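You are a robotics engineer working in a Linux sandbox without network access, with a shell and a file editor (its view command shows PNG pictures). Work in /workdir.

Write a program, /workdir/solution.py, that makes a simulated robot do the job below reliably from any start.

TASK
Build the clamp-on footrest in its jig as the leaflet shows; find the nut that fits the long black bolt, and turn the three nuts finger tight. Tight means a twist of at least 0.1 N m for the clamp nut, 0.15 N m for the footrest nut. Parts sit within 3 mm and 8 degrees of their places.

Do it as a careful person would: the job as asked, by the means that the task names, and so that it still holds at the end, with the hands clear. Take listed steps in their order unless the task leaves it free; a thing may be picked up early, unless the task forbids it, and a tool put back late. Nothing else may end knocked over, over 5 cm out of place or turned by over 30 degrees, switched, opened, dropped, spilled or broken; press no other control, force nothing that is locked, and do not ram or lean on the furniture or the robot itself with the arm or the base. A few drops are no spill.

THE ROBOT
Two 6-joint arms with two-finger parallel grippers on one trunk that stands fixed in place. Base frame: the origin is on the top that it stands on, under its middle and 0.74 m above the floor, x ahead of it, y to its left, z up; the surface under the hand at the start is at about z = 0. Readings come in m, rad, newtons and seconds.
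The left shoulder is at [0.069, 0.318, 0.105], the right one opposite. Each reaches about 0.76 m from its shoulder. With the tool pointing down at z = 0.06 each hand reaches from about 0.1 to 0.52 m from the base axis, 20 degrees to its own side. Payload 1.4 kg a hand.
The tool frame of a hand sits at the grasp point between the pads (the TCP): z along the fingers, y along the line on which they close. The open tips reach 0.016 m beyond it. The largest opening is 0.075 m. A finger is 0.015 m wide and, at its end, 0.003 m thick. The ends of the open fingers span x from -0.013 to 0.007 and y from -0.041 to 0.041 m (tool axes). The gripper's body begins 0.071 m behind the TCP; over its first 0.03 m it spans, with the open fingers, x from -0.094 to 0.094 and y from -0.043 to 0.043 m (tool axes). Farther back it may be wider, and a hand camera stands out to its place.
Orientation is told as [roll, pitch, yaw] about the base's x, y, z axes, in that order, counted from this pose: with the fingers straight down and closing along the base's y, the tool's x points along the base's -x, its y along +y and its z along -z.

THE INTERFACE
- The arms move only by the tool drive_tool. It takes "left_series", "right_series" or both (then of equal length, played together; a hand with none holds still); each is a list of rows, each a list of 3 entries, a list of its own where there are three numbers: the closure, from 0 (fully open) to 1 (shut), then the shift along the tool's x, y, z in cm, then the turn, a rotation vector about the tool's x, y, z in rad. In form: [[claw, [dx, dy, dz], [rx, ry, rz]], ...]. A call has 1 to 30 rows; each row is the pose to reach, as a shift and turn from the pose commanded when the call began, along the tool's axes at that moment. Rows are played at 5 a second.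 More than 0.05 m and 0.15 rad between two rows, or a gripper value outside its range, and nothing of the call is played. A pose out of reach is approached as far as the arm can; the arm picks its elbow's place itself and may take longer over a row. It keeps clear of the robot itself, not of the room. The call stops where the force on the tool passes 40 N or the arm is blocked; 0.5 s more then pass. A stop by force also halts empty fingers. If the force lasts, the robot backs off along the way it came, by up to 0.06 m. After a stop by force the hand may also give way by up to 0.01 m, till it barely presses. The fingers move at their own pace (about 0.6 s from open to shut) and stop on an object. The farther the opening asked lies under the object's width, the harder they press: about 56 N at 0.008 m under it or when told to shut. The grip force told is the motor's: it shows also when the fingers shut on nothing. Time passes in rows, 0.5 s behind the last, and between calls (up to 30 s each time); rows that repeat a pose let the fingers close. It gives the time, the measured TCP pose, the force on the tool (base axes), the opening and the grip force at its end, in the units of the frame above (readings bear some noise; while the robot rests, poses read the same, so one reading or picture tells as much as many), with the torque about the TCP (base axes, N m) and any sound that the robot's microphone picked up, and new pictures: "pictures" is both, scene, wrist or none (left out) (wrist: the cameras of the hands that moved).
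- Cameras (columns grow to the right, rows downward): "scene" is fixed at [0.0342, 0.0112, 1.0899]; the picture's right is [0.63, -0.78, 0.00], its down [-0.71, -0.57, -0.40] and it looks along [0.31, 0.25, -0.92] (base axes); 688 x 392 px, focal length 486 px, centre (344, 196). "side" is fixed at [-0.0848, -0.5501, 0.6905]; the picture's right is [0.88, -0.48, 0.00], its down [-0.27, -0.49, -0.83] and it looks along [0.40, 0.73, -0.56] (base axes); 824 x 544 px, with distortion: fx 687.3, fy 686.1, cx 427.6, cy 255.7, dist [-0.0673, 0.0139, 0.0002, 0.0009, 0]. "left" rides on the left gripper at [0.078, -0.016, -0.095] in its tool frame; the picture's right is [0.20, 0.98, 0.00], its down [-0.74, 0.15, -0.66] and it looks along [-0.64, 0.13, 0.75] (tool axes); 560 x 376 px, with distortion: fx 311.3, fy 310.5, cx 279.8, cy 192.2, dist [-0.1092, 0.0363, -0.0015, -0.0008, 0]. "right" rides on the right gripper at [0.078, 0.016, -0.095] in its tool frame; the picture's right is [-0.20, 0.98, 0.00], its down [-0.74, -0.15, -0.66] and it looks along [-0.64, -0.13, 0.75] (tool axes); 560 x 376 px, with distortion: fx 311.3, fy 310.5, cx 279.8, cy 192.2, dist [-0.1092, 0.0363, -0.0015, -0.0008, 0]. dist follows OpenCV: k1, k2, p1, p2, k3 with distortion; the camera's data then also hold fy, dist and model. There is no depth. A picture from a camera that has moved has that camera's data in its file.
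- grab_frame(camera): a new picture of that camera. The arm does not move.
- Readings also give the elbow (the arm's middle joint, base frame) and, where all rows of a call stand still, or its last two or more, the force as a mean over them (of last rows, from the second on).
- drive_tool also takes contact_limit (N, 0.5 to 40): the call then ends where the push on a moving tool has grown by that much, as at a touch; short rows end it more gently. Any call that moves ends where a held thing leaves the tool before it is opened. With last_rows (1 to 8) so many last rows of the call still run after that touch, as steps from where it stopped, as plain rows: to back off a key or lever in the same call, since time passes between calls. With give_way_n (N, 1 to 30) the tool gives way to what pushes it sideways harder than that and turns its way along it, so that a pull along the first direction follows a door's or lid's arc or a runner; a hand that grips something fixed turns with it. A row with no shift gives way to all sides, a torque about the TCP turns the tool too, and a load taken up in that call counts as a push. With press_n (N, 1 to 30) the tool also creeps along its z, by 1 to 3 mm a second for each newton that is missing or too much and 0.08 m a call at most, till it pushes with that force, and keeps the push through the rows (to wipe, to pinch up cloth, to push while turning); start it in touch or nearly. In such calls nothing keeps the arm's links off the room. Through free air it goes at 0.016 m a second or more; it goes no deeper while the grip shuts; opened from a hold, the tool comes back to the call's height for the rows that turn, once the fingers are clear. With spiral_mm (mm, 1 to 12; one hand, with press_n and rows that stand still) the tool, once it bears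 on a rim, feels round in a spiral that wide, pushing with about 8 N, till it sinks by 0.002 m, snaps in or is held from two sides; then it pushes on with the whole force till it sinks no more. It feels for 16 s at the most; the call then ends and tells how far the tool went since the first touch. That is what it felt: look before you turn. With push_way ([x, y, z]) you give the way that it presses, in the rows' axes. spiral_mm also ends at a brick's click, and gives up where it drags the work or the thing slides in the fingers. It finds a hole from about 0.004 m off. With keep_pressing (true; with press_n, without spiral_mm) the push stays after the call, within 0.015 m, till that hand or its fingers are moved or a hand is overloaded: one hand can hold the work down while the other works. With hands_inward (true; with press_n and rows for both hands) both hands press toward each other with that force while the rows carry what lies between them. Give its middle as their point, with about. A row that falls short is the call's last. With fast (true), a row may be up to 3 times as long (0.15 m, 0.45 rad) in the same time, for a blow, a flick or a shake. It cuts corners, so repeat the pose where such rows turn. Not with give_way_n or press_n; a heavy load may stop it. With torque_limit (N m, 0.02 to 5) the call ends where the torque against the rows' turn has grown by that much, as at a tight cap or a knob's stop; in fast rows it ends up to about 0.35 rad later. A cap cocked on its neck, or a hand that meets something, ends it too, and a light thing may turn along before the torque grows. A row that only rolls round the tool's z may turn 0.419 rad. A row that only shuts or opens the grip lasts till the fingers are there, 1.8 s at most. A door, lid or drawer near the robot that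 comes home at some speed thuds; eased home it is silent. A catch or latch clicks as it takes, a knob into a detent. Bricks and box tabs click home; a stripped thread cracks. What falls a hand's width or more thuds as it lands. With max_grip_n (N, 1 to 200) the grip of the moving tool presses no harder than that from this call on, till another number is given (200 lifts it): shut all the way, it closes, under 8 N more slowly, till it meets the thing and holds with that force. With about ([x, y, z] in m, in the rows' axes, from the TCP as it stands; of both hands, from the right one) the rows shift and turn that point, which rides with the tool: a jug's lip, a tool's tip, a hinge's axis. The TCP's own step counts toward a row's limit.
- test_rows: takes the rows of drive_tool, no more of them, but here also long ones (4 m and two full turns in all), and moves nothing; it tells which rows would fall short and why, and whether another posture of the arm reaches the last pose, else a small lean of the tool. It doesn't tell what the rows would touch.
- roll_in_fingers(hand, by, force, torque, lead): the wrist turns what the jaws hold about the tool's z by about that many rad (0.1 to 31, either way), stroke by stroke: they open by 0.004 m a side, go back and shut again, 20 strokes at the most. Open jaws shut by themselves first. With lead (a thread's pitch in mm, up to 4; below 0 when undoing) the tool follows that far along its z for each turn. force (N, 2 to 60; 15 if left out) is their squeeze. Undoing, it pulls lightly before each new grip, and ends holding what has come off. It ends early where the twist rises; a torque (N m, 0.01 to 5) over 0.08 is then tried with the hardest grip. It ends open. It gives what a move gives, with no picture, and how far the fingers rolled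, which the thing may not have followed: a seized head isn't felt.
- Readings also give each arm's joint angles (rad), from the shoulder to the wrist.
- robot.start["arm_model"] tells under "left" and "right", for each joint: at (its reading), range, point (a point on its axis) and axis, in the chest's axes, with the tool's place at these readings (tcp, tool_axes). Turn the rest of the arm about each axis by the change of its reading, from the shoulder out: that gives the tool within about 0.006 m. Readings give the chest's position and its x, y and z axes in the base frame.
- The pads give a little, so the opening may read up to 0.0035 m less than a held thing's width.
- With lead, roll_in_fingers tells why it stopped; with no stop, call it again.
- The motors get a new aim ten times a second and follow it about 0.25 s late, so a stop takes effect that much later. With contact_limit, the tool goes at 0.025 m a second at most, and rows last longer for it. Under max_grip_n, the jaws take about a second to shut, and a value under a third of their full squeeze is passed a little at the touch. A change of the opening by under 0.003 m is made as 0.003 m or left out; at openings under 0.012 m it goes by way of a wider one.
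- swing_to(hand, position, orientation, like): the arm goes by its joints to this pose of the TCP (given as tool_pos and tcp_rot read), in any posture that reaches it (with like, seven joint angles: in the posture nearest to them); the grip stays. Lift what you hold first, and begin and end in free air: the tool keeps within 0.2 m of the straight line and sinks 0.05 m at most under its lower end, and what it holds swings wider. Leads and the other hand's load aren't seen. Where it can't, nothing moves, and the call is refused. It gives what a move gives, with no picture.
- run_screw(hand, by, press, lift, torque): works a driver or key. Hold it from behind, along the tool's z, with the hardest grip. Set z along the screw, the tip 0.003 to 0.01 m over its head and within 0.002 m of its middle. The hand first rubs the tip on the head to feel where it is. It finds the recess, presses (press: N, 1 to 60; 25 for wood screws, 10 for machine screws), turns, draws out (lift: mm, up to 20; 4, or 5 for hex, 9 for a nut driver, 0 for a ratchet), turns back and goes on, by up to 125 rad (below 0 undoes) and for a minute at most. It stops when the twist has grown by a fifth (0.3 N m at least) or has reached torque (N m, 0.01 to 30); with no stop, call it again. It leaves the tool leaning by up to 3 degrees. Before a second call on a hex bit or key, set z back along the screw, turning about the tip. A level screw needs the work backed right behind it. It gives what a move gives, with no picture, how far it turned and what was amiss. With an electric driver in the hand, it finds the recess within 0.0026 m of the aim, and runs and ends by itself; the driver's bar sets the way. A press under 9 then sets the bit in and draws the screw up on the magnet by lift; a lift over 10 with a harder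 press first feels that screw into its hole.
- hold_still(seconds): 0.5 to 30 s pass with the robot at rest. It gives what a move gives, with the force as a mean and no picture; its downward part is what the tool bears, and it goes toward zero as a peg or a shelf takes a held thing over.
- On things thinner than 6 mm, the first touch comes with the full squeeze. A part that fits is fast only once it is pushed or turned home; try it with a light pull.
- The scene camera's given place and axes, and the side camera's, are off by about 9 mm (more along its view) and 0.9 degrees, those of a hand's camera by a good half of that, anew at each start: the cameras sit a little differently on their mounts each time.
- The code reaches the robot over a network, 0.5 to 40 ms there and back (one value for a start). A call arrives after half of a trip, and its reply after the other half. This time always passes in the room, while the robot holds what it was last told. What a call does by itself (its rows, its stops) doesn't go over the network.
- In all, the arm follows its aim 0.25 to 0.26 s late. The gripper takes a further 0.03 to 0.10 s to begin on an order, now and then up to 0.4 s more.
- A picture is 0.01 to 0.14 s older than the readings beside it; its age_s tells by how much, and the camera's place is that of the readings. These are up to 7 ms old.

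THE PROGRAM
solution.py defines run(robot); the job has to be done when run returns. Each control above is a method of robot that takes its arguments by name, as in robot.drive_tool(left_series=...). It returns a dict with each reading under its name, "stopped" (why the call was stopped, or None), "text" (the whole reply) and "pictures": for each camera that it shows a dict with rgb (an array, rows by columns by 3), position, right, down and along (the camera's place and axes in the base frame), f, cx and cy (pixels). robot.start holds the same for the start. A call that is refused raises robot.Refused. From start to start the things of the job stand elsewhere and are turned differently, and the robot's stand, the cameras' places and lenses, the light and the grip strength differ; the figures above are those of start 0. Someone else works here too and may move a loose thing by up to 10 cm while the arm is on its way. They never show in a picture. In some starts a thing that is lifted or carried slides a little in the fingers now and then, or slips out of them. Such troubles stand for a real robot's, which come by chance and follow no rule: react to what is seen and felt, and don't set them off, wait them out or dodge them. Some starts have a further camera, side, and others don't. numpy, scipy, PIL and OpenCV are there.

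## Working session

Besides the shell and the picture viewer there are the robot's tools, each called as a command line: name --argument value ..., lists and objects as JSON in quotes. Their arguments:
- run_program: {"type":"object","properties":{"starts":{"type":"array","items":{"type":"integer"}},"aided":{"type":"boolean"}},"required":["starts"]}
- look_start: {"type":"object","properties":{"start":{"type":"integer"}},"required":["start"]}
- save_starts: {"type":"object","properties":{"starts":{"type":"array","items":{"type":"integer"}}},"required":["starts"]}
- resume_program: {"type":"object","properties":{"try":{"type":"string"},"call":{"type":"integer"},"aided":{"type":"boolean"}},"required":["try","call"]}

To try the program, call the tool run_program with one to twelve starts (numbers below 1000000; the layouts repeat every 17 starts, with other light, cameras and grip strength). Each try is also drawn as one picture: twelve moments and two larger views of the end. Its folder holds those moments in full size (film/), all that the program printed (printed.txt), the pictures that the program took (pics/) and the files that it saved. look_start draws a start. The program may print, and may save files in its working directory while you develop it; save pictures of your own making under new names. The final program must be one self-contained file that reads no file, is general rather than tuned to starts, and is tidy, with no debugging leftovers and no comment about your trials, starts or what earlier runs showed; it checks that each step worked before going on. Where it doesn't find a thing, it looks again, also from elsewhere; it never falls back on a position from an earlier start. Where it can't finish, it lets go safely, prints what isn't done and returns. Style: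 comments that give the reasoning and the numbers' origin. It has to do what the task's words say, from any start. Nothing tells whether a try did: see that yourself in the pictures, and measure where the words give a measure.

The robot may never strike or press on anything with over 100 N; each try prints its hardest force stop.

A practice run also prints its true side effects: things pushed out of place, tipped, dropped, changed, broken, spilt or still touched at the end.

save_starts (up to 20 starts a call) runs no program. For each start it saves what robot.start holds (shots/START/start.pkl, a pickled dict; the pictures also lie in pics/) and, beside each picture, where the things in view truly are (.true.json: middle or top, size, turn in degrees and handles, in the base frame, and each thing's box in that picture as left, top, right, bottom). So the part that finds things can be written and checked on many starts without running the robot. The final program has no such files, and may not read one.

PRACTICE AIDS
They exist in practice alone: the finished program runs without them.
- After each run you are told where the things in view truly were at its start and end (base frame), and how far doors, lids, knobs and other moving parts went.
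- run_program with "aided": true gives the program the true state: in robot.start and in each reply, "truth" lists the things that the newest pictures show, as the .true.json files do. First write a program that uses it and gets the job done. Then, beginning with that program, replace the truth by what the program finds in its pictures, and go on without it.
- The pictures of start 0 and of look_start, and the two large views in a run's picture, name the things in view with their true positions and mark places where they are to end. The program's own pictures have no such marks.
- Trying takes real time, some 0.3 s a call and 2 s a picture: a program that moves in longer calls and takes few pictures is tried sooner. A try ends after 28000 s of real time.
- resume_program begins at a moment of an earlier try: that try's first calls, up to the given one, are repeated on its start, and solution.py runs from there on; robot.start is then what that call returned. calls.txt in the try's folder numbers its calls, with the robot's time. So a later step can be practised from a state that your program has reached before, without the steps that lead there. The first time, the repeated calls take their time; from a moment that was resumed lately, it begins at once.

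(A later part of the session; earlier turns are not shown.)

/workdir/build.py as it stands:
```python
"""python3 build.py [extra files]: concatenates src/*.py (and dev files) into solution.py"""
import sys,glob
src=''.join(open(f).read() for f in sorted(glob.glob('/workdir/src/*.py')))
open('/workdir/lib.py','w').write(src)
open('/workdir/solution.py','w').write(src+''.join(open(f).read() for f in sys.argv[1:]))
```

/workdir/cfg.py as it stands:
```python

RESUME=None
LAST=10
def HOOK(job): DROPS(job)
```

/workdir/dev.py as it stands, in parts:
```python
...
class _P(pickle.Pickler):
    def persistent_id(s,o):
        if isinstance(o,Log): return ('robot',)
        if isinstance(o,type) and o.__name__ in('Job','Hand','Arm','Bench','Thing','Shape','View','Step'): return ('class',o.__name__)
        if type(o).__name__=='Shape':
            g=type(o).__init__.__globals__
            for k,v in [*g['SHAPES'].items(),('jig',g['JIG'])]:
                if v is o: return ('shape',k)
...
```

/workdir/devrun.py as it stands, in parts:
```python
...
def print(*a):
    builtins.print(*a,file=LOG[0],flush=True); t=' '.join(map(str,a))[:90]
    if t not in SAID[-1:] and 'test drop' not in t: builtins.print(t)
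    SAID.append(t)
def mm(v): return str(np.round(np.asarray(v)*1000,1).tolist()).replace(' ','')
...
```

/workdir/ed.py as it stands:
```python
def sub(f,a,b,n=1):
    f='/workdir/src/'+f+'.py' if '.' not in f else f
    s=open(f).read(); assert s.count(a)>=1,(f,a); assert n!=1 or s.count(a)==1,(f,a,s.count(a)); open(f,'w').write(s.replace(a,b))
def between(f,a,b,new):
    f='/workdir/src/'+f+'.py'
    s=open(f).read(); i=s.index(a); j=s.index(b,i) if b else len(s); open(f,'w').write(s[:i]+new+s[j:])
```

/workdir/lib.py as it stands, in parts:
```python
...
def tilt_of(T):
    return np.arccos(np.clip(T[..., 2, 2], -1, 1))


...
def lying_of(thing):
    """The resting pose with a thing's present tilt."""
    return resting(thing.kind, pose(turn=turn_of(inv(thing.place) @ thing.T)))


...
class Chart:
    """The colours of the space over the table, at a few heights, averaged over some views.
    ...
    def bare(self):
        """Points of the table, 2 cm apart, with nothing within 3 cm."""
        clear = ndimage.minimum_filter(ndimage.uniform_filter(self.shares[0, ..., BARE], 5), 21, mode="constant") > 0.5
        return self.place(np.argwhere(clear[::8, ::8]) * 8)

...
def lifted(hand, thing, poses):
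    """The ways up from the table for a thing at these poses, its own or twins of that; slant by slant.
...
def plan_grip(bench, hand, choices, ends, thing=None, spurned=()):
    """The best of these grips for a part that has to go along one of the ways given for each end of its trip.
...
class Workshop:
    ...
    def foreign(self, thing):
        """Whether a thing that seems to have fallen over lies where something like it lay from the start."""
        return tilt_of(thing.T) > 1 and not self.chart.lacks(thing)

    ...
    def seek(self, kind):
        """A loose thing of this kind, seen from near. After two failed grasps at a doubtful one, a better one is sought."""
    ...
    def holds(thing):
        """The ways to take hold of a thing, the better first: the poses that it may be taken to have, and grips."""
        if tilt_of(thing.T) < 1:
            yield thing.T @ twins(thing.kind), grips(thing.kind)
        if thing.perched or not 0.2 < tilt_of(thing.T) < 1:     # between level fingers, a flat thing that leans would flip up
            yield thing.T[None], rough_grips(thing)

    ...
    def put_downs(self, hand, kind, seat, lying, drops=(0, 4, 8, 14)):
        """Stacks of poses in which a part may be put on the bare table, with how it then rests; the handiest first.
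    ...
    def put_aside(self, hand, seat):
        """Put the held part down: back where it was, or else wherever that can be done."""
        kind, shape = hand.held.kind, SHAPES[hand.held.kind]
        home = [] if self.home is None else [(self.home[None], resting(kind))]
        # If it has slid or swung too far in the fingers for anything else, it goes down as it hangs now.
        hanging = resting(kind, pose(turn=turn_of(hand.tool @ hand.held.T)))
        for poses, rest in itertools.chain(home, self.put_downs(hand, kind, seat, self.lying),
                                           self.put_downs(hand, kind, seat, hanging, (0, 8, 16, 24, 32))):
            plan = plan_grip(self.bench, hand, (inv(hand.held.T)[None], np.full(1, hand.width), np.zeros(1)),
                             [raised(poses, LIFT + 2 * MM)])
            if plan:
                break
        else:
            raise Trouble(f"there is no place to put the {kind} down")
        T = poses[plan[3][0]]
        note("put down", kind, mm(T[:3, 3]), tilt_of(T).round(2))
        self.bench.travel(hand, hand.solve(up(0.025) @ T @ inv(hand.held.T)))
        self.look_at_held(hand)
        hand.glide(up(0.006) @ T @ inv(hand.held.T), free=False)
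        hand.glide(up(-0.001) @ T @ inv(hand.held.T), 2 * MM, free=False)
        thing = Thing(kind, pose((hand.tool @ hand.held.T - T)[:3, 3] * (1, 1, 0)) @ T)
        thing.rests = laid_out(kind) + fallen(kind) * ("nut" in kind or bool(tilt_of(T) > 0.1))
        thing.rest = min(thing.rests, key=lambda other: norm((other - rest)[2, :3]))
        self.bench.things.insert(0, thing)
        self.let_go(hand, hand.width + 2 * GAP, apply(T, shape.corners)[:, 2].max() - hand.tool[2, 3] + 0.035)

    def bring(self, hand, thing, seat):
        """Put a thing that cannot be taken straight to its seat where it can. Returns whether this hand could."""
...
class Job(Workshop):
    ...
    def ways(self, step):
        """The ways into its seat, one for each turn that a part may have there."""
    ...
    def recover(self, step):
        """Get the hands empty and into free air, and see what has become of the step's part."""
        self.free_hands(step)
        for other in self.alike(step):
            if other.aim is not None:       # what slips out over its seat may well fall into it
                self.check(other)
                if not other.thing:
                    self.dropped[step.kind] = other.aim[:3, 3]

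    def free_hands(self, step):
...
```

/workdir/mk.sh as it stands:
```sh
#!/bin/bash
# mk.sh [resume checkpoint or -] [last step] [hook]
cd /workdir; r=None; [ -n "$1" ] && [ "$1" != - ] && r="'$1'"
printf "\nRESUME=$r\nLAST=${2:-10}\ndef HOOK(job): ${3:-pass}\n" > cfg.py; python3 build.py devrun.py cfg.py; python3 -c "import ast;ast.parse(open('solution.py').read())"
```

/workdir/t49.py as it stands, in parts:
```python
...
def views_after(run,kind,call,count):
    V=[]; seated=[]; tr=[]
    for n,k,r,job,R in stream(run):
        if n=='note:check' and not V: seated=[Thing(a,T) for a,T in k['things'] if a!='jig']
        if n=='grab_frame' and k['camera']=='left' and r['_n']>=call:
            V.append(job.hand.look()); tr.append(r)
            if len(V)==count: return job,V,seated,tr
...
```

```bash
cd /workdir; sed -i "s/'Shape','View','Step'))/'Shape','View','Step','Chart'))/; s/'Shape','View','Step'): return/'Shape','View','Step','Chart'): return/" dev.py; grep -n "'Chart'" dev.py | cut -c1-80; rm -rf runs/032_*/pics runs/032_*/log.pkl
cat > t52.py <<'E'
# offline smoke test of the new paths
from t49 import *
import io
run='runs/031_start144'; job,V,seated,tr=views_after(run,'U-bolt',175,6)
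ch=Chart(job.bench,V,job.jig.T[:3,3],0.45); ch.views,ch.shares=[],ch.shares[:1].copy(); job.chart=ch; job.dropped={}
for t in job.bench.things+job.bench.fixed+job.bench.leaflets: t.perched=False; t.lift=.035
b=io.BytesIO(); dev._P(b).dump(ch); print(len(b.getvalue()), ch.bare().shape, ch.bare()[:2])
for t in seated: t.perched=False
job.seated=[t for t in seated if t.kind=='bolt']; job.bench.things=[job.jig]+job.seated+[t for t in job.bench.things if t.kind not in('jig','bolt','U-bolt')]
job.close_views=lambda h,p,c: V[:c]
lib.survey=lambda *a: []
lib.note=print
job.dropped['U-bolt']=job.jig.T[:3,3]+(0,.029,.07)
th=job.seek('U-bolt'); print(th.perched,th.lift,mm(th.centre),tilt_of(th.T))
here,choices=next(job.holds(th)); print(len(choices[0]))
step=job.steps[1]; t0=time.time()
plan=plan_grip(job.bench,job.hand,choices,[lifted(job.hand,th,here),job.ways(step)],th,[]); print(plan and plan[0],time.time()-t0)
plan=plan_grip(job.bench,job.hand,choices,[lifted(job.hand,th,here)],th,[]); print(plan and plan[0],time.time()-t0)
print(next(job.put_downs(job.hand,'U-bolt',job.ways(step)[0,0],lying_of(th)))[0].shape)
E
python3 t52.py
```

```text
52:        if isinstance(o,type) and o.__name__ in('Job','Hand','Arm','Bench','T
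3110704 (108, 3) [[-0.02  0.22  0.  ]
 [-0.02  0.24  0.  ]]
seek U-bolt 0.14 6 [('[365.9,145.3,27.4]', 0.71, 'P'), ('[484.4,140.7,4.0]', 0.27, ''), ('[535.2,64.5,33.5]', 0.21, '')]
inspect U-bolt 5 [0.68] U-bolt [375.1,173.8,21.4] 1.37 P F
True 0.035 [365.9,145.4,27.3] 1.3735805827254128
2500
None 13.157243251800537
0.5584303637090788 26.054792881011963
(6, 4, 4)
```

```bash
cd /workdir; ./mk.sh - 10 "DROPS(job)"
```

```text
(no output)
```

run_program --starts '[137,140,142,143,144,147,150]' --aided true

```text
start 137: the program ran to its end; ended at 251 s after 104 calls; force stops 0; side effects: none; picture: runs/033_start137/film.png
truly, at the start (base frame, m): clamp u-bolt middle [0.233, 0.585, 0.033], turned -90.0 degrees; long black footrest bolt middle [0.11, 0.542, 0.053], turned -129.0 degrees; crash bar tube middle [0.45, 0.552, 0.014], turned -168.0 degrees; clamp saddle middle [0.327, 0.663, 0.007], turned -71.0 degrees; footrest bracket middle [0.233, 0.436, 0.013], turned -88.0 degrees; footrest rubber middle [0.407, 0.654, 0.036], turned 130.0 degrees; footrest washer middle [0.456, 0.351, 0.002], turned -81.0 degrees; clamp nut middle [0.355, 0.2, 0.006], turned 100.0 degrees; clamp nut middle [0.186, 0.241, 0.006], turned 103.0 degrees; footrest nut middle [0.151, 0.398, 0.007], turned -30.0 degrees; leaflet middle [0.607, -0.155, 0.133], turned -90.0 degrees; friction plate middle [0.408, -0.535, 0.012], turned -90.0 degrees; warning bulb middle [0.223, -0.066, 0.016], turned -90.0 degrees; large bezel middle [0.343, 0.015, 0.007], turned -90.0 degrees; speedometer middle [0.25, 0.01, 0.013], turned -90.0 degrees; oversize nut middle [0.313, 0.305, 0.008], turned -50.0 degrees
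truly, at the end (base frame, m): clamp u-bolt middle [0.233, 0.585, 0.033], turned -90.0 degrees; long black footrest bolt middle [0.11, 0.542, 0.053], turned -129.0 degrees; crash bar tube middle [0.45, 0.552, 0.014], turned -168.0 degrees; clamp saddle middle [0.327, 0.663, 0.007], turned -71.0 degrees; footrest bracket middle [0.233, 0.436, 0.013], turned -88.0 degrees; footrest rubber middle [0.407, 0.654, 0.036], turned 130.0 degrees; footrest washer middle [0.456, 0.351, 0.002], turned -81.0 degrees; clamp nut middle [0.355, 0.2, 0.006], turned 100.0 degrees; clamp nut middle [0.186, 0.241, 0.006], turned 103.0 degrees; footrest nut middle [0.151, 0.398, 0.007], turned -30.0 degrees; friction plate middle [0.275, -0.535, 0.012], turned -90.0 degrees; oversize nut middle [0.313, 0.305, 0.008], turned -50.0 degrees; friction plate middle [0.408, -0.535, 0.012], turned -90.0 degrees; lifter plate middle [0.138, -0.646, 0.013], turned -90.0 degrees; undersize nut middle [0.313, 0.245, 0.007], turned -70.0 degrees; friction plate middle [0.141, -0.757, 0.012], turned -90.0 degrees
truly, parts that move: light switch rocker turns from -7 (shut) to 7 (open) degrees: 7 at the start, 7 to 7 on the way, 7 at the end
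_of(thing.T).round(2), "P" * thing.perched, "F" * self.foreign(thing))
                                                                                                                                                                      ~~~~^~~~~~~~~~~~~~~~~~~~~
TypeError: can't multiply sequence by non-int of type 'numpy.bool'

start 140: the program ran to its end; ended at 284 s after 110 calls; force stops 0; side effects: none; picture: runs/033_start140/film.png
truly, at the start (base frame, m): clamp u-bolt middle [0.233, 0.285, 0.033], turned -90.0 degrees; long black footrest bolt middle [0.363, 0.369, 0.053], turned -113.0 degrees; crash bar tube middle [0.13, 0.135, 0.014], turned 4.0 degrees; clamp saddle middle [0.433, 0.28, 0.007], turned 56.0 degrees; footrest bracket middle [0.231, 0.159, 0.012], turned -84.0 degrees; footrest rubber middle [0.471, 0.101, 0.036], turned 73.0 degrees; footrest washer middle [0.466, 0.011, 0.002], turned -81.0 degrees; clamp nut middle [0.329, -0.124, 0.006], turned -173.0 degrees; clamp nut middle [0.149, -0.02, 0.006], turned 33.0 degrees; footrest nut middle [0.257, -0.051, 0.007], turned -105.0 degrees; large bezel middle [0.343, -0.285, 0.007], turned -90.0 degrees; small bezel middle [0.338, -0.203, 0.007], turned -90.0 degrees; speedometer middle [0.25, -0.29, 0.013], turned -90.0 degrees; fuel gauge middle [0.25, -0.211, 0.013], turned -90.0 degrees; warning bulb middle [0.223, -0.366, 0.016], turned -90.0 degrees; warning bulb middle [0.223, -0.408, 0.016], turned -90.0 degrees
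truly, at the end (base frame, m): clamp u-bolt middle [0.233, 0.285, 0.033], turned -90.0 degrees; long black footrest bolt middle [0.363, 0.369, 0.053], turned -113.0 degrees; crash bar tube middle [0.13, 0.135, 0.014], turned 4.0 degrees; clamp saddle middle [0.433, 0.28, 0.007], turned 56.0 degrees; footrest bracket middle [0.231, 0.159, 0.012], turned -84.0 degrees; footrest rubber middle [0.471, 0.101, 0.036], turned 73.0 degrees; footrest washer middle [0.466, 0.011, 0.002], turned -81.0 degrees; clamp nut middle [0.329, -0.124, 0.006], turned -173.0 degrees; clamp nut middle [0.149, -0.02, 0.006], turned 33.0 degrees; footrest nut middle [0.257, -0.051, 0.007], turned -105.0 degrees; warning bulb middle [0.223, -0.45, 0.016], turned -90.0 degrees; warning bulb middle [0.223, -0.408, 0.016], turned -90.0 degrees; oversize nut middle [0.313, 0.005, 0.008], turned -50.0 degrees; warning bulb middle [0.223, -0.366, 0.016], turned -90.0 degrees; undersize nut middle [0.313, -0.055, 0.007], turned -70.0 degrees; speedometer middle [0.25, -0.29, 0.013], turned -90.0 degrees
_of(thing.T).round(2), "P" * thing.perched, "F" * self.foreign(thing))
                                                                                                                                                                      ~~~~^~~~~~~~~~~~~~~~~~~~~
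TypeError: can't multiply sequence by non-int of type 'numpy.bool'

start 142: the program ran to its end; ended at 287 s after 106 calls; force stops 0; side effects: none; picture: runs/033_start142/film.png
truly, at the start (base frame, m): clamp u-bolt middle [0.233, 0.285, 0.033], turned -90.0 degrees; long black footrest bolt middle [0.24, 0.382, 0.053], turned -120.0 degrees; crash bar tube middle [0.418, 0.356, 0.014], turned -76.0 degrees; clamp saddle middle [0.141, 0.199, 0.007], turned -100.0 degrees; footrest bracket middle [0.251, 0.161, 0.011], turned -86.0 degrees; footrest rubber middle [0.459, 0.082, 0.036], turned 153.0 degrees; footrest washer middle [0.375, 0.016, 0.002], turned -87.0 degrees; clamp nut middle [0.164, 0.34, 0.006], turned 40.0 degrees; clamp nut middle [0.247, 0.008, 0.006], turned 46.0 degrees; footrest nut middle [0.454, -0.05, 0.007], turned -17.0 degrees; large bezel middle [0.343, -0.285, 0.007], turned -90.0 degrees; small bezel middle [0.338, -0.203, 0.007], turned -90.0 degrees; speedometer middle [0.25, -0.29, 0.013], turned -90.0 degrees; fuel gauge middle [0.25, -0.211, 0.013], turned -90.0 degrees; warning bulb middle [0.223, -0.366, 0.016], turned -90.0 degrees; warning bulb middle [0.223, -0.408, 0.016], turned -90.0 degrees
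truly, at the end (base frame, m): clamp u-bolt middle [0.233, 0.285, 0.033], turned -90.0 degrees; long black footrest bolt middle [0.24, 0.382, 0.053], turned -120.0 degrees; crash bar tube middle [0.418, 0.356, 0.014], turned -76.0 degrees; clamp saddle middle [0.141, 0.199, 0.007], turned -100.0 degrees; footrest bracket middle [0.251, 0.161, 0.011], turned -86.0 degrees; footrest rubber middle [0.459, 0.082, 0.036], turned 153.0 degrees; footrest washer middle [0.375, 0.016, 0.002], turned -87.0 degrees; clamp nut middle [0.164, 0.34, 0.006], turned 40.0 degrees; clamp nut middle [0.247, 0.008, 0.006], turned 46.0 degrees; footrest nut middle [0.454, -0.05, 0.007], turned -17.0 degrees; warning bulb middle [0.223, -0.45, 0.016], turned -90.0 degrees; warning bulb middle [0.223, -0.408, 0.016], turned -90.0 degrees; warning bulb middle [0.223, -0.366, 0.016], turned -90.0 degrees; speedometer middle [0.25, -0.29, 0.013], turned -90.0 degrees; large bezel middle [0.343, -0.285, 0.007], turned -90.0 degrees; fuel gauge middle [0.25, -0.211, 0.013], turned -90.0 degrees
_of(thing.T).round(2), "P" * thing.perched, "F" * self.foreign(thing))
                                                                                                                                                                      ~~~~^~~~~~~~~~~~~~~~~~~~~
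TypeError: can't multiply sequence by non-int of type 'numpy.bool'

start 143: the program ran to its end; ended at 271 s after 104 calls; force stops 0; side effects: none; picture: runs/033_start143/film.png
truly, at the start (base frame, m): clamp u-bolt middle [0.233, 0.585, 0.033], turned -90.0 degrees; long black footrest bolt middle [0.19, 0.564, 0.053], turned -81.0 degrees; crash bar tube middle [0.123, 0.575, 0.014], turned -177.0 degrees; clamp saddle middle [0.15, 0.468, 0.007], turned -82.0 degrees; footrest bracket middle [0.241, 0.318, 0.003], turned -94.0 degrees; footrest rubber middle [0.461, 0.526, 0.036], turned 162.0 degrees; footrest washer middle [0.47, 0.308, 0.002], turned -119.0 degrees; clamp nut middle [0.268, 0.172, 0.006], turned -163.0 degrees; clamp nut middle [0.394, 0.168, 0.006], turned 97.0 degrees; footrest nut middle [0.451, 0.24, 0.007], turned -169.0 degrees; oversize nut middle [0.313, 0.305, 0.008], turned -50.0 degrees; undersize nut middle [0.313, 0.245, 0.007], turned -70.0 degrees; small bezel middle [0.338, 0.097, 0.007], turned -90.0 degrees; leaflet middle [0.607, -0.155, 0.133], turned -90.0 degrees; warning bulb middle [0.223, -0.15, 0.016], turned -90.0 degrees; friction plate middle [0.408, -0.535, 0.012], turned -90.0 degrees
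truly, at the end (base frame, m): clamp u-bolt middle [0.233, 0.585, 0.033], turned -90.0 degrees; long black footrest bolt middle [0.19, 0.564, 0.053], turned -81.0 degrees; crash bar tube middle [0.123, 0.575, 0.014], turned -177.0 degrees; clamp saddle middle [0.15, 0.468, 0.007], turned -82.0 degrees; footrest bracket middle [0.241, 0.318, 0.003], turned -94.0 degrees; footrest rubber middle [0.461, 0.526, 0.036], turned 162.0 degrees; footrest washer middle [0.47, 0.308, 0.002], turned -119.0 degrees; clamp nut middle [0.268, 0.172, 0.006], turned -163.0 degrees; clamp nut middle [0.394, 0.168, 0.006], turned 97.0 degrees; footrest nut middle [0.451, 0.24, 0.007], turned -169.0 degrees; friction plate middle [0.275, -0.535, 0.012], turned -90.0 degrees; friction plate middle [0.142, -0.535, 0.012], turned -90.0 degrees; friction plate middle [0.408, -0.535, 0.012], turned -90.0 degrees; lifter plate middle [0.138, -0.646, 0.013], turned -90.0 degrees; friction plate middle [0.141, -0.757, 0.012], turned -90.0 degrees; warning bulb middle [0.223, -0.15, 0.016], turned -90.0 degrees
_of(thing.T).round(2), "P" * thing.perched, "F" * self.foreign(thing))
                                                                                                                                                                      ~~~~^~~~~~~~~~~~~~~~~~~~~
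TypeError: can't multiply sequence by non-int of type 'numpy.bool'

start 144: the program ran to its end; ended at 275 s after 104 calls; force stops 0; side effects: none; picture: runs/033_start144/film.png
truly, at the start (base frame, m): clamp u-bolt middle [0.233, 0.285, 0.033], turned -90.0 degrees; long black footrest bolt middle [0.2, 0.35, 0.053], turned -104.0 degrees; crash bar tube middle [0.462, 0.234, 0.014], turned -175.0 degrees; clamp saddle middle [0.323, 0.368, 0.007], turned 6.0 degrees; footrest bracket middle [0.229, 0.13, 0.013], turned -99.0 degrees; footrest rubber middle [0.465, 0.381, 0.036], turned 129.0 degrees; footrest washer middle [0.475, -0.014, 0.002], turned -97.0 degrees; clamp nut middle [0.269, 0.236, 0.006], turned -27.0 degrees; clamp nut middle [0.258, -0.056, 0.006], turned 112.0 degrees; footrest nut middle [0.482, 0.13, 0.007], turned -38.0 degrees; large bezel middle [0.343, -0.285, 0.007], turned -90.0 degrees; small bezel middle [0.338, -0.203, 0.007], turned -90.0 degrees; speedometer middle [0.25, -0.29, 0.013], turned -90.0 degrees; fuel gauge middle [0.25, -0.211, 0.013], turned -90.0 degrees; leaflet middle [0.607, -0.455, 0.133], turned -90.0 degrees; undersize nut middle [0.313, -0.055, 0.007], turned -70.0 degrees
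truly, at the end (base frame, m): clamp u-bolt middle [0.233, 0.285, 0.033], turned -90.0 degrees; long black footrest bolt middle [0.2, 0.35, 0.053], turned -104.0 degrees; crash bar tube middle [0.462, 0.234, 0.014], turned -175.0 degrees; clamp saddle middle [0.323, 0.368, 0.007], turned 6.0 degrees; footrest bracket middle [0.229, 0.13, 0.013], turned -99.0 degrees; footrest rubber middle [0.465, 0.381, 0.036], turned 129.0 degrees; footrest washer middle [0.475, -0.014, 0.002], turned -97.0 degrees; clamp nut middle [0.269, 0.236, 0.006], turned -27.0 degrees; clamp nut middle [0.258, -0.056, 0.006], turned 112.0 degrees; footrest nut middle [0.482, 0.13, 0.007], turned -38.0 degrees; speedometer middle [0.25, -0.29, 0.013], turned -90.0 degrees; large bezel middle [0.343, -0.285, 0.007], turned -90.0 degrees; fuel gauge middle [0.25, -0.211, 0.013], turned -90.0 degrees; small bezel middle [0.338, -0.203, 0.007], turned -90.0 degrees; leaflet middle [0.607, -0.455, 0.133], turned -90.0 degrees; friction plate middle [0.275, -0.835, 0.012], turned -90.0 degrees
_of(thing.T).round(2), "P" * thing.perched, "F" * self.foreign(thing))
                                                                                                                                                                      ~~~~^~~~~~~~~~~~~~~~~~~~~
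TypeError: can't multiply sequence by non-int of type 'numpy.bool'

start 147: the program ran to its end; ended at 288 s after 105 calls; force stops 0; side effects: none; picture: runs/033_start147/film.png
truly, at the start (base frame, m): clamp u-bolt middle [0.233, 0.285, 0.033], turned -90.0 degrees; long black footrest bolt middle [0.19, 0.361, 0.053], turned -107.0 degrees; crash bar tube middle [0.119, 0.081, 0.014], turned -28.0 degrees; clamp saddle middle [0.468, 0.18, 0.007], turned -72.0 degrees; footrest bracket middle [0.242, 0.046, 0.009], turned -76.0 degrees; footrest rubber middle [0.285, 0.376, 0.036], turned 148.0 degrees; footrest washer middle [0.417, -0.033, 0.002], turned -103.0 degrees; clamp nut middle [0.194, 0.201, 0.006], turned -80.0 degrees; clamp nut middle [0.286, -0.14, 0.006], turned -169.0 degrees; footrest nut middle [0.2, -0.052, 0.007], turned -62.0 degrees; large bezel middle [0.343, -0.285, 0.007], turned -90.0 degrees; small bezel middle [0.338, -0.203, 0.007], turned -90.0 degrees; speedometer middle [0.25, -0.29, 0.013], turned -90.0 degrees; fuel gauge middle [0.25, -0.211, 0.013], turned -90.0 degrees; leaflet middle [0.607, -0.455, 0.133], turned -90.0 degrees; undersize nut middle [0.313, -0.055, 0.007], turned -70.0 degrees
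truly, at the end (base frame, m): clamp u-bolt middle [0.233, 0.285, 0.033], turned -90.0 degrees; long black footrest bolt middle [0.19, 0.361, 0.053], turned -107.0 degrees; crash bar tube middle [0.119, 0.081, 0.014], turned -28.0 degrees; clamp saddle middle [0.468, 0.18, 0.007], turned -72.0 degrees; footrest bracket middle [0.242, 0.046, 0.009], turned -76.0 degrees; footrest rubber middle [0.285, 0.376, 0.036], turned 148.0 degrees; footrest washer middle [0.417, -0.033, 0.002], turned -103.0 degrees; clamp nut middle [0.194, 0.201, 0.006], turned -80.0 degrees; clamp nut middle [0.286, -0.14, 0.006], turned -169.0 degrees; footrest nut middle [0.2, -0.052, 0.007], turned -62.0 degrees; speedometer middle [0.25, -0.29, 0.013], turned -90.0 degrees; large bezel middle [0.343, -0.285, 0.007], turned -90.0 degrees; fuel gauge middle [0.25, -0.211, 0.013], turned -90.0 degrees; small bezel middle [0.338, -0.203, 0.007], turned -90.0 degrees; oversize nut middle [0.313, 0.005, 0.008], turned -50.0 degrees; leaflet middle [0.607, -0.455, 0.133], turned -90.0 degrees
_of(thing.T).round(2), "P" * thing.perched, "F" * self.foreign(thing))
                                                                                                                                                                      ~~~~^~~~~~~~~~~~~~~~~~~~~
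TypeError: can't multiply sequence by non-int of type 'numpy.bool'

start 150: the program ran to its end; ended at 286 s after 108 calls; force stops 0; side effects: none; picture: runs/033_start150/film.png
truly, at the start (base frame, m): clamp u-bolt middle [0.233, 0.385, 0.033], turned -90.0 degrees; long black footrest bolt middle [0.128, 0.44, 0.053], turned -114.0 degrees; crash bar tube middle [0.279, 0.323, 0.014], turned 96.0 degrees; clamp saddle middle [0.454, 0.169, 0.007], turned 159.0 degrees; footrest bracket middle [0.239, 0.134, 0.008], turned -94.0 degrees; footrest rubber middle [0.333, 0.448, 0.036], turned -110.0 degrees; footrest washer middle [0.382, 0.051, 0.002], turned -86.0 degrees; clamp nut middle [0.115, 0.165, 0.006], turned 88.0 degrees; clamp nut middle [0.314, -0.027, 0.006], turned 33.0 degrees; footrest nut middle [0.448, 0.069, 0.007], turned 66.0 degrees; large bezel middle [0.343, -0.185, 0.007], turned -90.0 degrees; warning bulb middle [0.223, -0.308, 0.016], turned -90.0 degrees; warning bulb middle [0.223, -0.266, 0.016], turned -90.0 degrees; leaflet middle [0.607, -0.355, 0.133], turned -90.0 degrees; speedometer middle [0.25, -0.19, 0.013], turned -90.0 degrees; leaflet middle [0.613, 0.222, 0.133], turned -93.0 degrees
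truly, at the end (base frame, m): clamp u-bolt middle [0.233, 0.385, 0.033], turned -90.0 degrees; long black footrest bolt middle [0.128, 0.44, 0.053], turned -114.0 degrees; crash bar tube middle [0.279, 0.323, 0.014], turned 96.0 degrees; clamp saddle middle [0.454, 0.169, 0.007], turned 159.0 degrees; footrest bracket middle [0.239, 0.134, 0.008], turned -94.0 degrees; footrest rubber middle [0.333, 0.448, 0.036], turned -110.0 degrees; footrest washer middle [0.382, 0.051, 0.002], turned -86.0 degrees; clamp nut middle [0.115, 0.165, 0.006], turned 88.0 degrees; clamp nut middle [0.314, -0.027, 0.006], turned 33.0 degrees; footrest nut middle [0.448, 0.069, 0.007], turned 66.0 degrees; warning bulb middle [0.223, -0.308, 0.016], turned -90.0 degrees; warning bulb middle [0.223, -0.266, 0.016], turned -90.0 degrees; friction plate middle [0.275, -0.735, 0.012], turned -90.0 degrees; speedometer middle [0.25, -0.19, 0.013], turned -90.0 degrees; friction plate middle [0.142, -0.735, 0.012], turned -90.0 degrees; large bezel middle [0.343, -0.185, 0.007], turned -90.0 degrees
truly, parts that move: door lever turns from 0 (shut) to 40 (open) degrees: -0 at the start, -0 to -0 on the way, -0 at the end
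_of(thing.T).round(2), "P" * thing.perched, "F" * self.foreign(thing))
                                                                                                                                                                      ~~~~^~~~~~~~~~~~~~~~~~~~~
TypeError: can't multiply sequence by non-int of type 'numpy.bool'
```

```bash
cd /workdir; python3 - <<'E'
from ed import *
sub('j_work','"F" * self.foreign(thing))','"F" * int(self.foreign(thing)))')
E
rm -rf runs/033_*/pics runs/033_*/log.pkl runs/033_*/s0.*; ./mk.sh - 10 "DROPS(job)"
```

```text
(no output)
```

run_program --starts '[144]' --aided true

```text
start 144: the program ran to its end; ended at 2408 s after 975 calls; force stops 0; side effects: none; picture: runs/034_start144/film.png
truly, at the start (base frame, m): clamp u-bolt middle [0.233, 0.285, 0.033], turned -90.0 degrees; long black footrest bolt middle [0.2, 0.35, 0.053], turned -104.0 degrees; crash bar tube middle [0.462, 0.234, 0.014], turned -175.0 degrees; clamp saddle middle [0.323, 0.368, 0.007], turned 6.0 degrees; footrest bracket middle [0.229, 0.13, 0.013], turned -99.0 degrees; footrest rubber middle [0.465, 0.381, 0.036], turned 129.0 degrees; footrest washer middle [0.475, -0.014, 0.002], turned -97.0 degrees; clamp nut middle [0.269, 0.236, 0.006], turned -27.0 degrees; clamp nut middle [0.258, -0.056, 0.006], turned 112.0 degrees; footrest nut middle [0.482, 0.13, 0.007], turned -38.0 degrees; large bezel middle [0.343, -0.285, 0.007], turned -90.0 degrees; small bezel middle [0.338, -0.203, 0.007], turned -90.0 degrees; speedometer middle [0.25, -0.29, 0.013], turned -90.0 degrees; fuel gauge middle [0.25, -0.211, 0.013], turned -90.0 degrees; leaflet middle [0.607, -0.455, 0.133], turned -90.0 degrees; undersize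 nut middle [0.313, -0.055, 0.007], turned -70.0 degrees
truly, at the end (base frame, m): clamp u-bolt middle [0.163, 0.032, 0.023], turned 45.0 degrees; long black footrest bolt middle [0.348, 0.088, 0.099], turned 148.0 degrees; crash bar tube middle [0.462, 0.234, 0.014], turned -175.0 degrees; clamp saddle middle [0.323, 0.368, 0.007], turned 6.0 degrees; footrest bracket middle [0.229, 0.13, 0.013], turned -99.0 degrees; footrest rubber middle [0.465, 0.381, 0.036], turned 129.0 degrees; footrest washer middle [0.475, -0.014, 0.002], turned -97.0 degrees; clamp nut middle [0.269, 0.236, 0.006], turned -27.0 degrees; clamp nut middle [0.258, -0.056, 0.006], turned 112.0 degrees; footrest nut middle [0.482, 0.13, 0.007], turned -38.0 degrees; speedometer middle [0.25, -0.29, 0.013], turned -90.0 degrees; large bezel middle [0.343, -0.285, 0.007], turned -90.0 degrees; fuel gauge middle [0.25, -0.211, 0.013], turned -90.0 degrees; small bezel middle [0.338, -0.203, 0.007], turned -90.0 degrees; leaflet middle [0.607, -0.455, 0.133], turned -90.0 degrees; friction plate middle [0.275, -0.835, 0.012], turned -90.0 degrees
truly, parts that move: door lever turns from 0 (shut) to 40 (open) degrees: -0 at the start, -0 to -0 on the way, -0 at the end
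DROP U-bolt 1.0 [350.3,160.7,69.3] jig [1.3,29.1]
TROUBLE dropped at [347.7,160.8,128.0]
Trouble: the fingers missed the U-bolt: they read 11.8 mm
Trouble: the fingers missed the U-bolt: they read 9.8 mm
Trouble: no U-bolt is to be seen
FAILED U-bolt given up after 8 tries
```

```bash
cd /workdir; awk '/DROP/{f=1} f' runs/034_start144/notes.txt | cut -c1-170 | head -48
```

```text
DROP U-bolt 1.0 [350.3,160.7,69.3] jig [1.3,29.1]
Trouble: test drop
TROUBLE dropped at [347.7,160.8,128.0]
 seated U-bolt 0.25 [-2.3,3.1,-1.3] tilt 0.00
 seated U-bolt 0.14 [2.7,-2.0,-1.0] tilt 0.01
seek U-bolt 0.14 6 [('[367.2,151.4,29.8]', 0.89, 'P'), ('[495.6,144.2,4.0]', 0.32, ''), ('[182.1,94.3,4.0]', 0.28, '')]
inspect U-bolt 5 [0.75] U-bolt [340.8,165.2,23.4] 1.34 P F
bring left U-bolt 0.41 lean 0.50 slant 0 width 38.7
 over 0.88 [0.0,0.0,0.0]
 at [-0.4,0.2,3.4] 6.2 [-2.3, 0.8, 13.3]
Trouble: the fingers missed the U-bolt: they read 11.8 mm
 seated U-bolt 0.18 [1.0,-2.1,-3.0] tilt 0.01
 seated U-bolt 0.15 [2.4,-0.1,-0.8] tilt 0.01
inspect U-bolt 5 [0.73] U-bolt [337.7,166.8,23.8] 1.37 P F
bring left U-bolt 1.61 lean 0.00 slant 0 width 38.0
 over 0.78 [-0.5,-0.5,0.0]
 at [-0.1,0.0,3.5] 5.7 [1.5, -2.4, 10.1]
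Trouble: the fingers missed the U-bolt: they read 9.8 mm
 seated U-bolt 0.01 [-2.8,-1.1,-0.9] tilt 0.01
 seated U-bolt 0.05 [-3.1,-3.0,-0.9] tilt 0.00
inspect U-bolt 5 [0.34] U-bolt [336.3,160.3,26.7] 1.45 P F
seek U-bolt 0.14 6 [('[366.1,158.1,37.2]', 0.55, 'P'), ('[227.3,86.4,4.0]', 0.29, ''), ('[215.1,87.4,4.0]', 0.26, '')]
inspect U-bolt 5 [0.69] U-bolt [337.5,168.4,32.5] 1.39 P F
bring left U-bolt 0.65 lean 0.00 slant 0 width 10.9
 over 0.82 [0.0,0.5,0.0]
 at [-0.4,-0.1,-0.9] 3.8 [-1.1, 0.4, 1.2]
 held 0.72 0.72 -0.5 -0.5
put down U-bolt [139.8,1.2,18.3] 1.38
 held 0.60 0.60 0.0 -1.0
inspect U-bolt 3 [0.21] U-bolt [153.0,-11.8,4.0] 1.57  
seek U-bolt 0.14 6 [('[496.4,142.2,4.0]', 0.33, ''), ('[226.5,86.1,4.0]', 0.29, ''), ('[210.8,87.5,4.0]', 0.28, '')]
seek U-bolt 0.28 21 [('[652.2,-137.0,33.5]', 0.36, ''), ('[670.3,-128.2,33.5]', 0.32, ''), ('[657.3,345.3,33.5]', 0.31, '')]
inspect U-bolt 3 [0.07] U-bolt [661.2,-128.0,3.0] 0.0  
seek U-bolt 0.14 24 [('[161.9,27.2,33.5]', 0.39, ''), ('[311.2,38.3,4.0]', 0.3, ''), ('[83.7,192.1,33.5]', 0.26, '')]
inspect U-bolt 3 [0.29] U-bolt [160.4,25.9,3.0] 0.0  
seek U-bolt 0.5 42 [('[384.4,-395.9,33.5]', 0.57, ''), ('[324.0,-282.2,33.5]', 0.42, ''), ('[312.9,-398.2,33.5]', 0.36, '')]
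inspect U-bolt 3 [0.27] U-bolt [382.0,-391.6,3.0] 0.0  
inspect U-bolt 3 [0.19] U-bolt [324.7,-284.6,3.0] 0.0  
inspect U-bolt 3 [0.2] U-bolt [314.3,-392.3,3.0] 0.0  
Trouble: no U-bolt is to be seen
 seated U-bolt 0.04 [-1.0,0.9,-1.8] tilt 0.00
 seated U-bolt -0.00 [-2.5,-0.9,-0.9] tilt 0.00
seek U-bolt 0.14 7 [('[535.9,53.5,33.5]', 0.39, ''), ('[218.5,88.3,4.0]', 0.28, ''), ('[479.3,-0.4,4.0]', 0.28, '')]
inspect U-bolt 3 [0.2] U-bolt [531.9,51.4,3.0] 0.0  
seek U-bolt 0.28 20 [('[463.8,-11.7,33.5]', 0.42, ''), ('[329.9,365.3,4.0]', 0.41, ''), ('[323.8,383.0,33.5]', 0.36, '')]
inspect U-bolt 3 [0.1] U-bolt [466.8,-7.7,3.0] 0.0  
inspect U-bolt 3 [0.29] U-bolt [354.6,368.3,4.0] 1.57  
inspect U-bolt 3 [0.12] U-bolt [325.2,381.0,3.0] 0.0  
```

```bash
cd /workdir; cat > e.py <<'E'
from ed import *
sub('k_job','''                    self.dropped[step.kind] = other.aim[:3, 3]
''','''                    self.dropped[step.kind], other.aim = other.aim[:3, 3], None
''')
sub('j_work','''        self.bench.things.insert(0, thing)
''','''        self.bench.things.insert(0, thing)
        if tilt_of(T) > 0.1:        # it will topple, and it may end anyhow
            self.dropped[kind] = thing.centre
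''')
E
python3 e.py; ./mk.sh - 10 "DROPS(job)"; grep checkpoint runs/034_start144/notes.txt
```

```text
checkpoint 0 call 100
checkpoint 1 call 145
```

run_program --starts '[144,137,140,150]' --aided true

```text
start 144: the program ran to its end; ended at 936 s after 407 calls; force stops 5, the hardest at 63 N; side effects: none; picture: runs/035_start144/film.png
truly, at the start (base frame, m): clamp u-bolt middle [0.233, 0.285, 0.033], turned -90.0 degrees; long black footrest bolt middle [0.2, 0.35, 0.053], turned -104.0 degrees; crash bar tube middle [0.462, 0.234, 0.014], turned -175.0 degrees; clamp saddle middle [0.323, 0.368, 0.007], turned 6.0 degrees; footrest bracket middle [0.229, 0.13, 0.013], turned -99.0 degrees; footrest rubber middle [0.465, 0.381, 0.036], turned 129.0 degrees; footrest washer middle [0.475, -0.014, 0.002], turned -97.0 degrees; clamp nut middle [0.269, 0.236, 0.006], turned -27.0 degrees; clamp nut middle [0.258, -0.056, 0.006], turned 112.0 degrees; footrest nut middle [0.482, 0.13, 0.007], turned -38.0 degrees; large bezel middle [0.343, -0.285, 0.007], turned -90.0 degrees; small bezel middle [0.338, -0.203, 0.007], turned -90.0 degrees; speedometer middle [0.25, -0.29, 0.013], turned -90.0 degrees; fuel gauge middle [0.25, -0.211, 0.013], turned -90.0 degrees; leaflet middle [0.607, -0.455, 0.133], turned -90.0 degrees; undersize nut middle [0.313, -0.055, 0.007], turned -70.0 degrees
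truly, at the end (base frame, m): clamp u-bolt middle [0.219, 0.368, 0.004], turned 156.0 degrees; long black footrest bolt middle [0.348, 0.088, 0.099], turned -89.0 degrees; crash bar tube middle [0.462, 0.234, 0.014], turned -175.0 degrees; clamp saddle middle [0.323, 0.368, 0.007], turned 6.0 degrees; footrest bracket middle [0.229, 0.13, 0.013], turned -99.0 degrees; footrest rubber middle [0.465, 0.381, 0.036], turned 129.0 degrees; footrest washer middle [0.475, -0.014, 0.002], turned -97.0 degrees; clamp nut middle [0.269, 0.236, 0.006], turned -27.0 degrees; clamp nut middle [0.258, -0.056, 0.006], turned 112.0 degrees; footrest nut middle [0.482, 0.13, 0.007], turned -38.0 degrees; speedometer middle [0.25, -0.29, 0.013], turned -90.0 degrees; large bezel middle [0.343, -0.285, 0.007], turned -90.0 degrees; fuel gauge middle [0.25, -0.211, 0.013], turned -90.0 degrees; small bezel middle [0.338, -0.203, 0.007], turned -90.0 degrees; leaflet middle [0.607, -0.455, 0.133], turned -90.0 degrees; friction plate middle [0.275, -0.835, 0.012], turned -90.0 degrees
DROP U-bolt 1.0 [349.5,160.8,69.4] jig [0.3,29.6]
TROUBLE dropped at [347.0,160.8,129.3]
Trouble: no free way
Trouble: the left arm stopped: stopped in row 14 (left hand): the force on the tool passed
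Trouble: the left arm stopped: stopped in row 13 (left hand): the force on the tool passed
Trouble: the left arm stopped: stopped in row 1 (left hand): the force on the tool passed 
FAILED U-bolt given up after 8 tries
TROUBLE dropped at [215.6,387.2,70.6]

start 137: the program ran to its end; ended at 3747 s after 1740 calls; force stops 0; side effects: none; picture: runs/035_start137/film.png
truly, at the start (base frame, m): clamp u-bolt middle [0.233, 0.585, 0.033], turned -90.0 degrees; long black footrest bolt middle [0.11, 0.542, 0.053], turned -129.0 degrees; crash bar tube middle [0.45, 0.552, 0.014], turned -168.0 degrees; clamp saddle middle [0.327, 0.663, 0.007], turned -71.0 degrees; footrest bracket middle [0.233, 0.436, 0.013], turned -88.0 degrees; footrest rubber middle [0.407, 0.654, 0.036], turned 130.0 degrees; footrest washer middle [0.456, 0.351, 0.002], turned -81.0 degrees; clamp nut middle [0.355, 0.2, 0.006], turned 100.0 degrees; clamp nut middle [0.186, 0.241, 0.006], turned 103.0 degrees; footrest nut middle [0.151, 0.398, 0.007], turned -30.0 degrees; leaflet middle [0.607, -0.155, 0.133], turned -90.0 degrees; friction plate middle [0.408, -0.535, 0.012], turned -90.0 degrees; warning bulb middle [0.223, -0.066, 0.016], turned -90.0 degrees; large bezel middle [0.343, 0.015, 0.007], turned -90.0 degrees; speedometer middle [0.25, 0.01, 0.013], turned -90.0 degrees; oversize nut middle [0.313, 0.305, 0.008], turned -50.0 degrees
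truly, at the end (base frame, m): clamp u-bolt middle [0.348, 0.459, 0.042], turned 90.0 degrees; long black footrest bolt middle [0.348, 0.388, 0.099], turned -155.0 degrees; crash bar tube middle [0.349, 0.46, 0.034], turned -90.0 degrees; clamp saddle middle [0.348, 0.46, 0.049], turned -90.0 degrees; footrest bracket middle [0.348, 0.433, 0.059], turned -91.0 degrees; footrest rubber middle [0.348, 0.388, 0.098], turned -178.0 degrees; footrest washer middle [0.347, 0.388, 0.135], turned -82.0 degrees; clamp nut middle [0.348, 0.44, 0.075], turned 128.0 degrees; clamp nut middle [0.348, 0.478, 0.074], turned -165.0 degrees; footrest nut middle [0.348, 0.388, 0.155], turned -106.0 degrees; friction plate middle [0.275, -0.535, 0.012], turned -90.0 degrees; friction plate middle [0.408, -0.535, 0.012], turned -90.0 degrees; lifter plate middle [0.138, -0.646, 0.013], turned -90.0 degrees; oversize nut middle [0.313, 0.305, 0.008], turned -50.0 degrees; undersize nut middle [0.313, 0.245, 0.007], turned -70.0 degrees; friction plate middle [0.141, -0.757, 0.012], turned -90.0 degrees
truly, parts that move: light switch rocker turns from -7 (shut) to 7 (open) degrees: 7 at the start, 7 to 7 on the way, 7 at the end
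DROP U-bolt 1.0 [347.7,460.1,64.6] jig [-0.8,27.9]
TROUBLE dropped at [346.0,460.4,123.0]
DROP bracket 0.5 [305.7,442.1,151.3] jig [-42.7,9.6]
TROUBLE dropped at [305.2,455.6,164.3]
Trouble: the clamp nut does not go in
Trouble: the left hand has come down on something
Trouble: a straight move is out of reach
Trouble: the left hand has come down on something
DROP rubber 0.0 [408.4,648.5,33.1] jig [58.3,216.9]
Trouble: the rubber is not in its seat
DONE

start 140: the program ran to its end; ended at 4054 s after 1843 calls; force stops 0; side effects: none; picture: runs/035_start140/film.png
truly, at the start (base frame, m): clamp u-bolt middle [0.233, 0.285, 0.033], turned -90.0 degrees; long black footrest bolt middle [0.363, 0.369, 0.053], turned -113.0 degrees; crash bar tube middle [0.13, 0.135, 0.014], turned 4.0 degrees; clamp saddle middle [0.433, 0.28, 0.007], turned 56.0 degrees; footrest bracket middle [0.231, 0.159, 0.012], turned -84.0 degrees; footrest rubber middle [0.471, 0.101, 0.036], turned 73.0 degrees; footrest washer middle [0.466, 0.011, 0.002], turned -81.0 degrees; clamp nut middle [0.329, -0.124, 0.006], turned -173.0 degrees; clamp nut middle [0.149, -0.02, 0.006], turned 33.0 degrees; footrest nut middle [0.257, -0.051, 0.007], turned -105.0 degrees; large bezel middle [0.343, -0.285, 0.007], turned -90.0 degrees; small bezel middle [0.338, -0.203, 0.007], turned -90.0 degrees; speedometer middle [0.25, -0.29, 0.013], turned -90.0 degrees; fuel gauge middle [0.25, -0.211, 0.013], turned -90.0 degrees; warning bulb middle [0.223, -0.366, 0.016], turned -90.0 degrees; warning bulb middle [0.223, -0.408, 0.016], turned -90.0 degrees
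truly, at the end (base frame, m): clamp u-bolt middle [0.348, 0.16, 0.043], turned -91.0 degrees; long black footrest bolt middle [0.348, 0.088, 0.099], turned 151.0 degrees; crash bar tube middle [0.355, 0.16, 0.037], turned 91.0 degrees; clamp saddle middle [0.348, 0.16, 0.052], turned -91.0 degrees; footrest bracket middle [0.348, 0.133, 0.061], turned -90.0 degrees; footrest rubber middle [0.471, 0.101, 0.036], turned 73.0 degrees; footrest washer middle [0.466, 0.011, 0.002], turned -81.0 degrees; clamp nut middle [0.348, 0.141, 0.074], turned 74.0 degrees; clamp nut middle [0.383, 0.155, 0.02], turned -79.0 degrees; footrest nut middle [0.257, -0.051, 0.007], turned -105.0 degrees; warning bulb middle [0.223, -0.45, 0.016], turned -90.0 degrees; warning bulb middle [0.223, -0.408, 0.016], turned -90.0 degrees; warning bulb middle [0.223, -0.366, 0.016], turned -90.0 degrees; speedometer middle [0.25, -0.29, 0.013], turned -90.0 degrees; large bezel middle [0.343, -0.285, 0.007], turned -90.0 degrees; fuel gauge middle [0.25, -0.211, 0.013], turned -90.0 degrees
DROP tube 1.0 [351.7,155.2,117.5] jig [1.4,24.7]
TROUBLE dropped at [370.9,155.0,126.1]
Trouble: the bracket does not go in
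DROP clamp nut 1.0 [349.4,140.1,106.1] jig [-0.8,9.5]
TROUBLE dropped at [348.6,136.4,127.3]
Trouble: no clamp nut is to be seen
FAILED clamp nut given up after 8 tries

start 150: the program ran to its end; ended at 2205 s after 1031 calls; force stops 0; side effects: none; picture: runs/035_start150/film.png
truly, at the start (base frame, m): clamp u-bolt middle [0.233, 0.385, 0.033], turned -90.0 degrees; long black footrest bolt middle [0.128, 0.44, 0.053], turned -114.0 degrees; crash bar tube middle [0.279, 0.323, 0.014], turned 96.0 degrees; clamp saddle middle [0.454, 0.169, 0.007], turned 159.0 degrees; footrest bracket middle [0.239, 0.134, 0.008], turned -94.0 degrees; footrest rubber middle [0.333, 0.448, 0.036], turned -110.0 degrees; footrest washer middle [0.382, 0.051, 0.002], turned -86.0 degrees; clamp nut middle [0.115, 0.165, 0.006], turned 88.0 degrees; clamp nut middle [0.314, -0.027, 0.006], turned 33.0 degrees; footrest nut middle [0.448, 0.069, 0.007], turned 66.0 degrees; large bezel middle [0.343, -0.185, 0.007], turned -90.0 degrees; warning bulb middle [0.223, -0.308, 0.016], turned -90.0 degrees; warning bulb middle [0.223, -0.266, 0.016], turned -90.0 degrees; leaflet middle [0.607, -0.355, 0.133], turned -90.0 degrees; speedometer middle [0.25, -0.19, 0.013], turned -90.0 degrees; leaflet middle [0.613, 0.222, 0.133], turned -93.0 degrees
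truly, at the end (base frame, m): clamp u-bolt middle [0.348, 0.259, 0.043], turned -90.0 degrees; long black footrest bolt middle [0.348, 0.188, 0.099], turned -155.0 degrees; crash bar tube middle [0.348, 0.26, 0.034], turned 90.0 degrees; clamp saddle middle [0.348, 0.26, 0.049], turned -90.0 degrees; footrest bracket middle [0.348, 0.233, 0.059], turned -90.0 degrees; footrest rubber middle [0.348, 0.188, 0.098], turned -170.0 degrees; footrest washer middle [0.348, 0.188, 0.135], turned 160.0 degrees; clamp nut middle [0.348, 0.279, 0.074], turned 100.0 degrees; clamp nut middle [0.354, 0.253, 0.069], turned 117.0 degrees; footrest nut middle [0.348, 0.188, 0.155], turned -69.0 degrees; warning bulb middle [0.223, -0.308, 0.016], turned -90.0 degrees; warning bulb middle [0.223, -0.266, 0.016], turned -90.0 degrees; friction plate middle [0.275, -0.735, 0.012], turned -90.0 degrees; speedometer middle [0.25, -0.19, 0.013], turned -90.0 degrees; friction plate middle [0.142, -0.735, 0.012], turned -90.0 degrees; large bezel middle [0.343, -0.185, 0.007], turned -90.0 degrees
truly, parts that move: door lever turns from 0 (shut) to 40 (open) degrees: -0 at the start, -0 to -0 on the way, -0 at the end
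DROP tube 1.0 [348.3,260.1,115.7] jig [0.4,28.0]
TROUBLE dropped at [367.8,260.1,124.9]
DROP clamp nut 0.85 [337.0,225.9,125.9] jig [-11.0,-6.2]
TROUBLE dropped at [336.9,225.9,145.7]
Trouble: the clamp nut has moved
Trouble: the rubber is not in its seat
DROP washer 0.0 [389.6,46.5,39.6] jig [41.3,-185.7]
TROUBLE dropped at [390.4,48.5,57.0]
DONE
```

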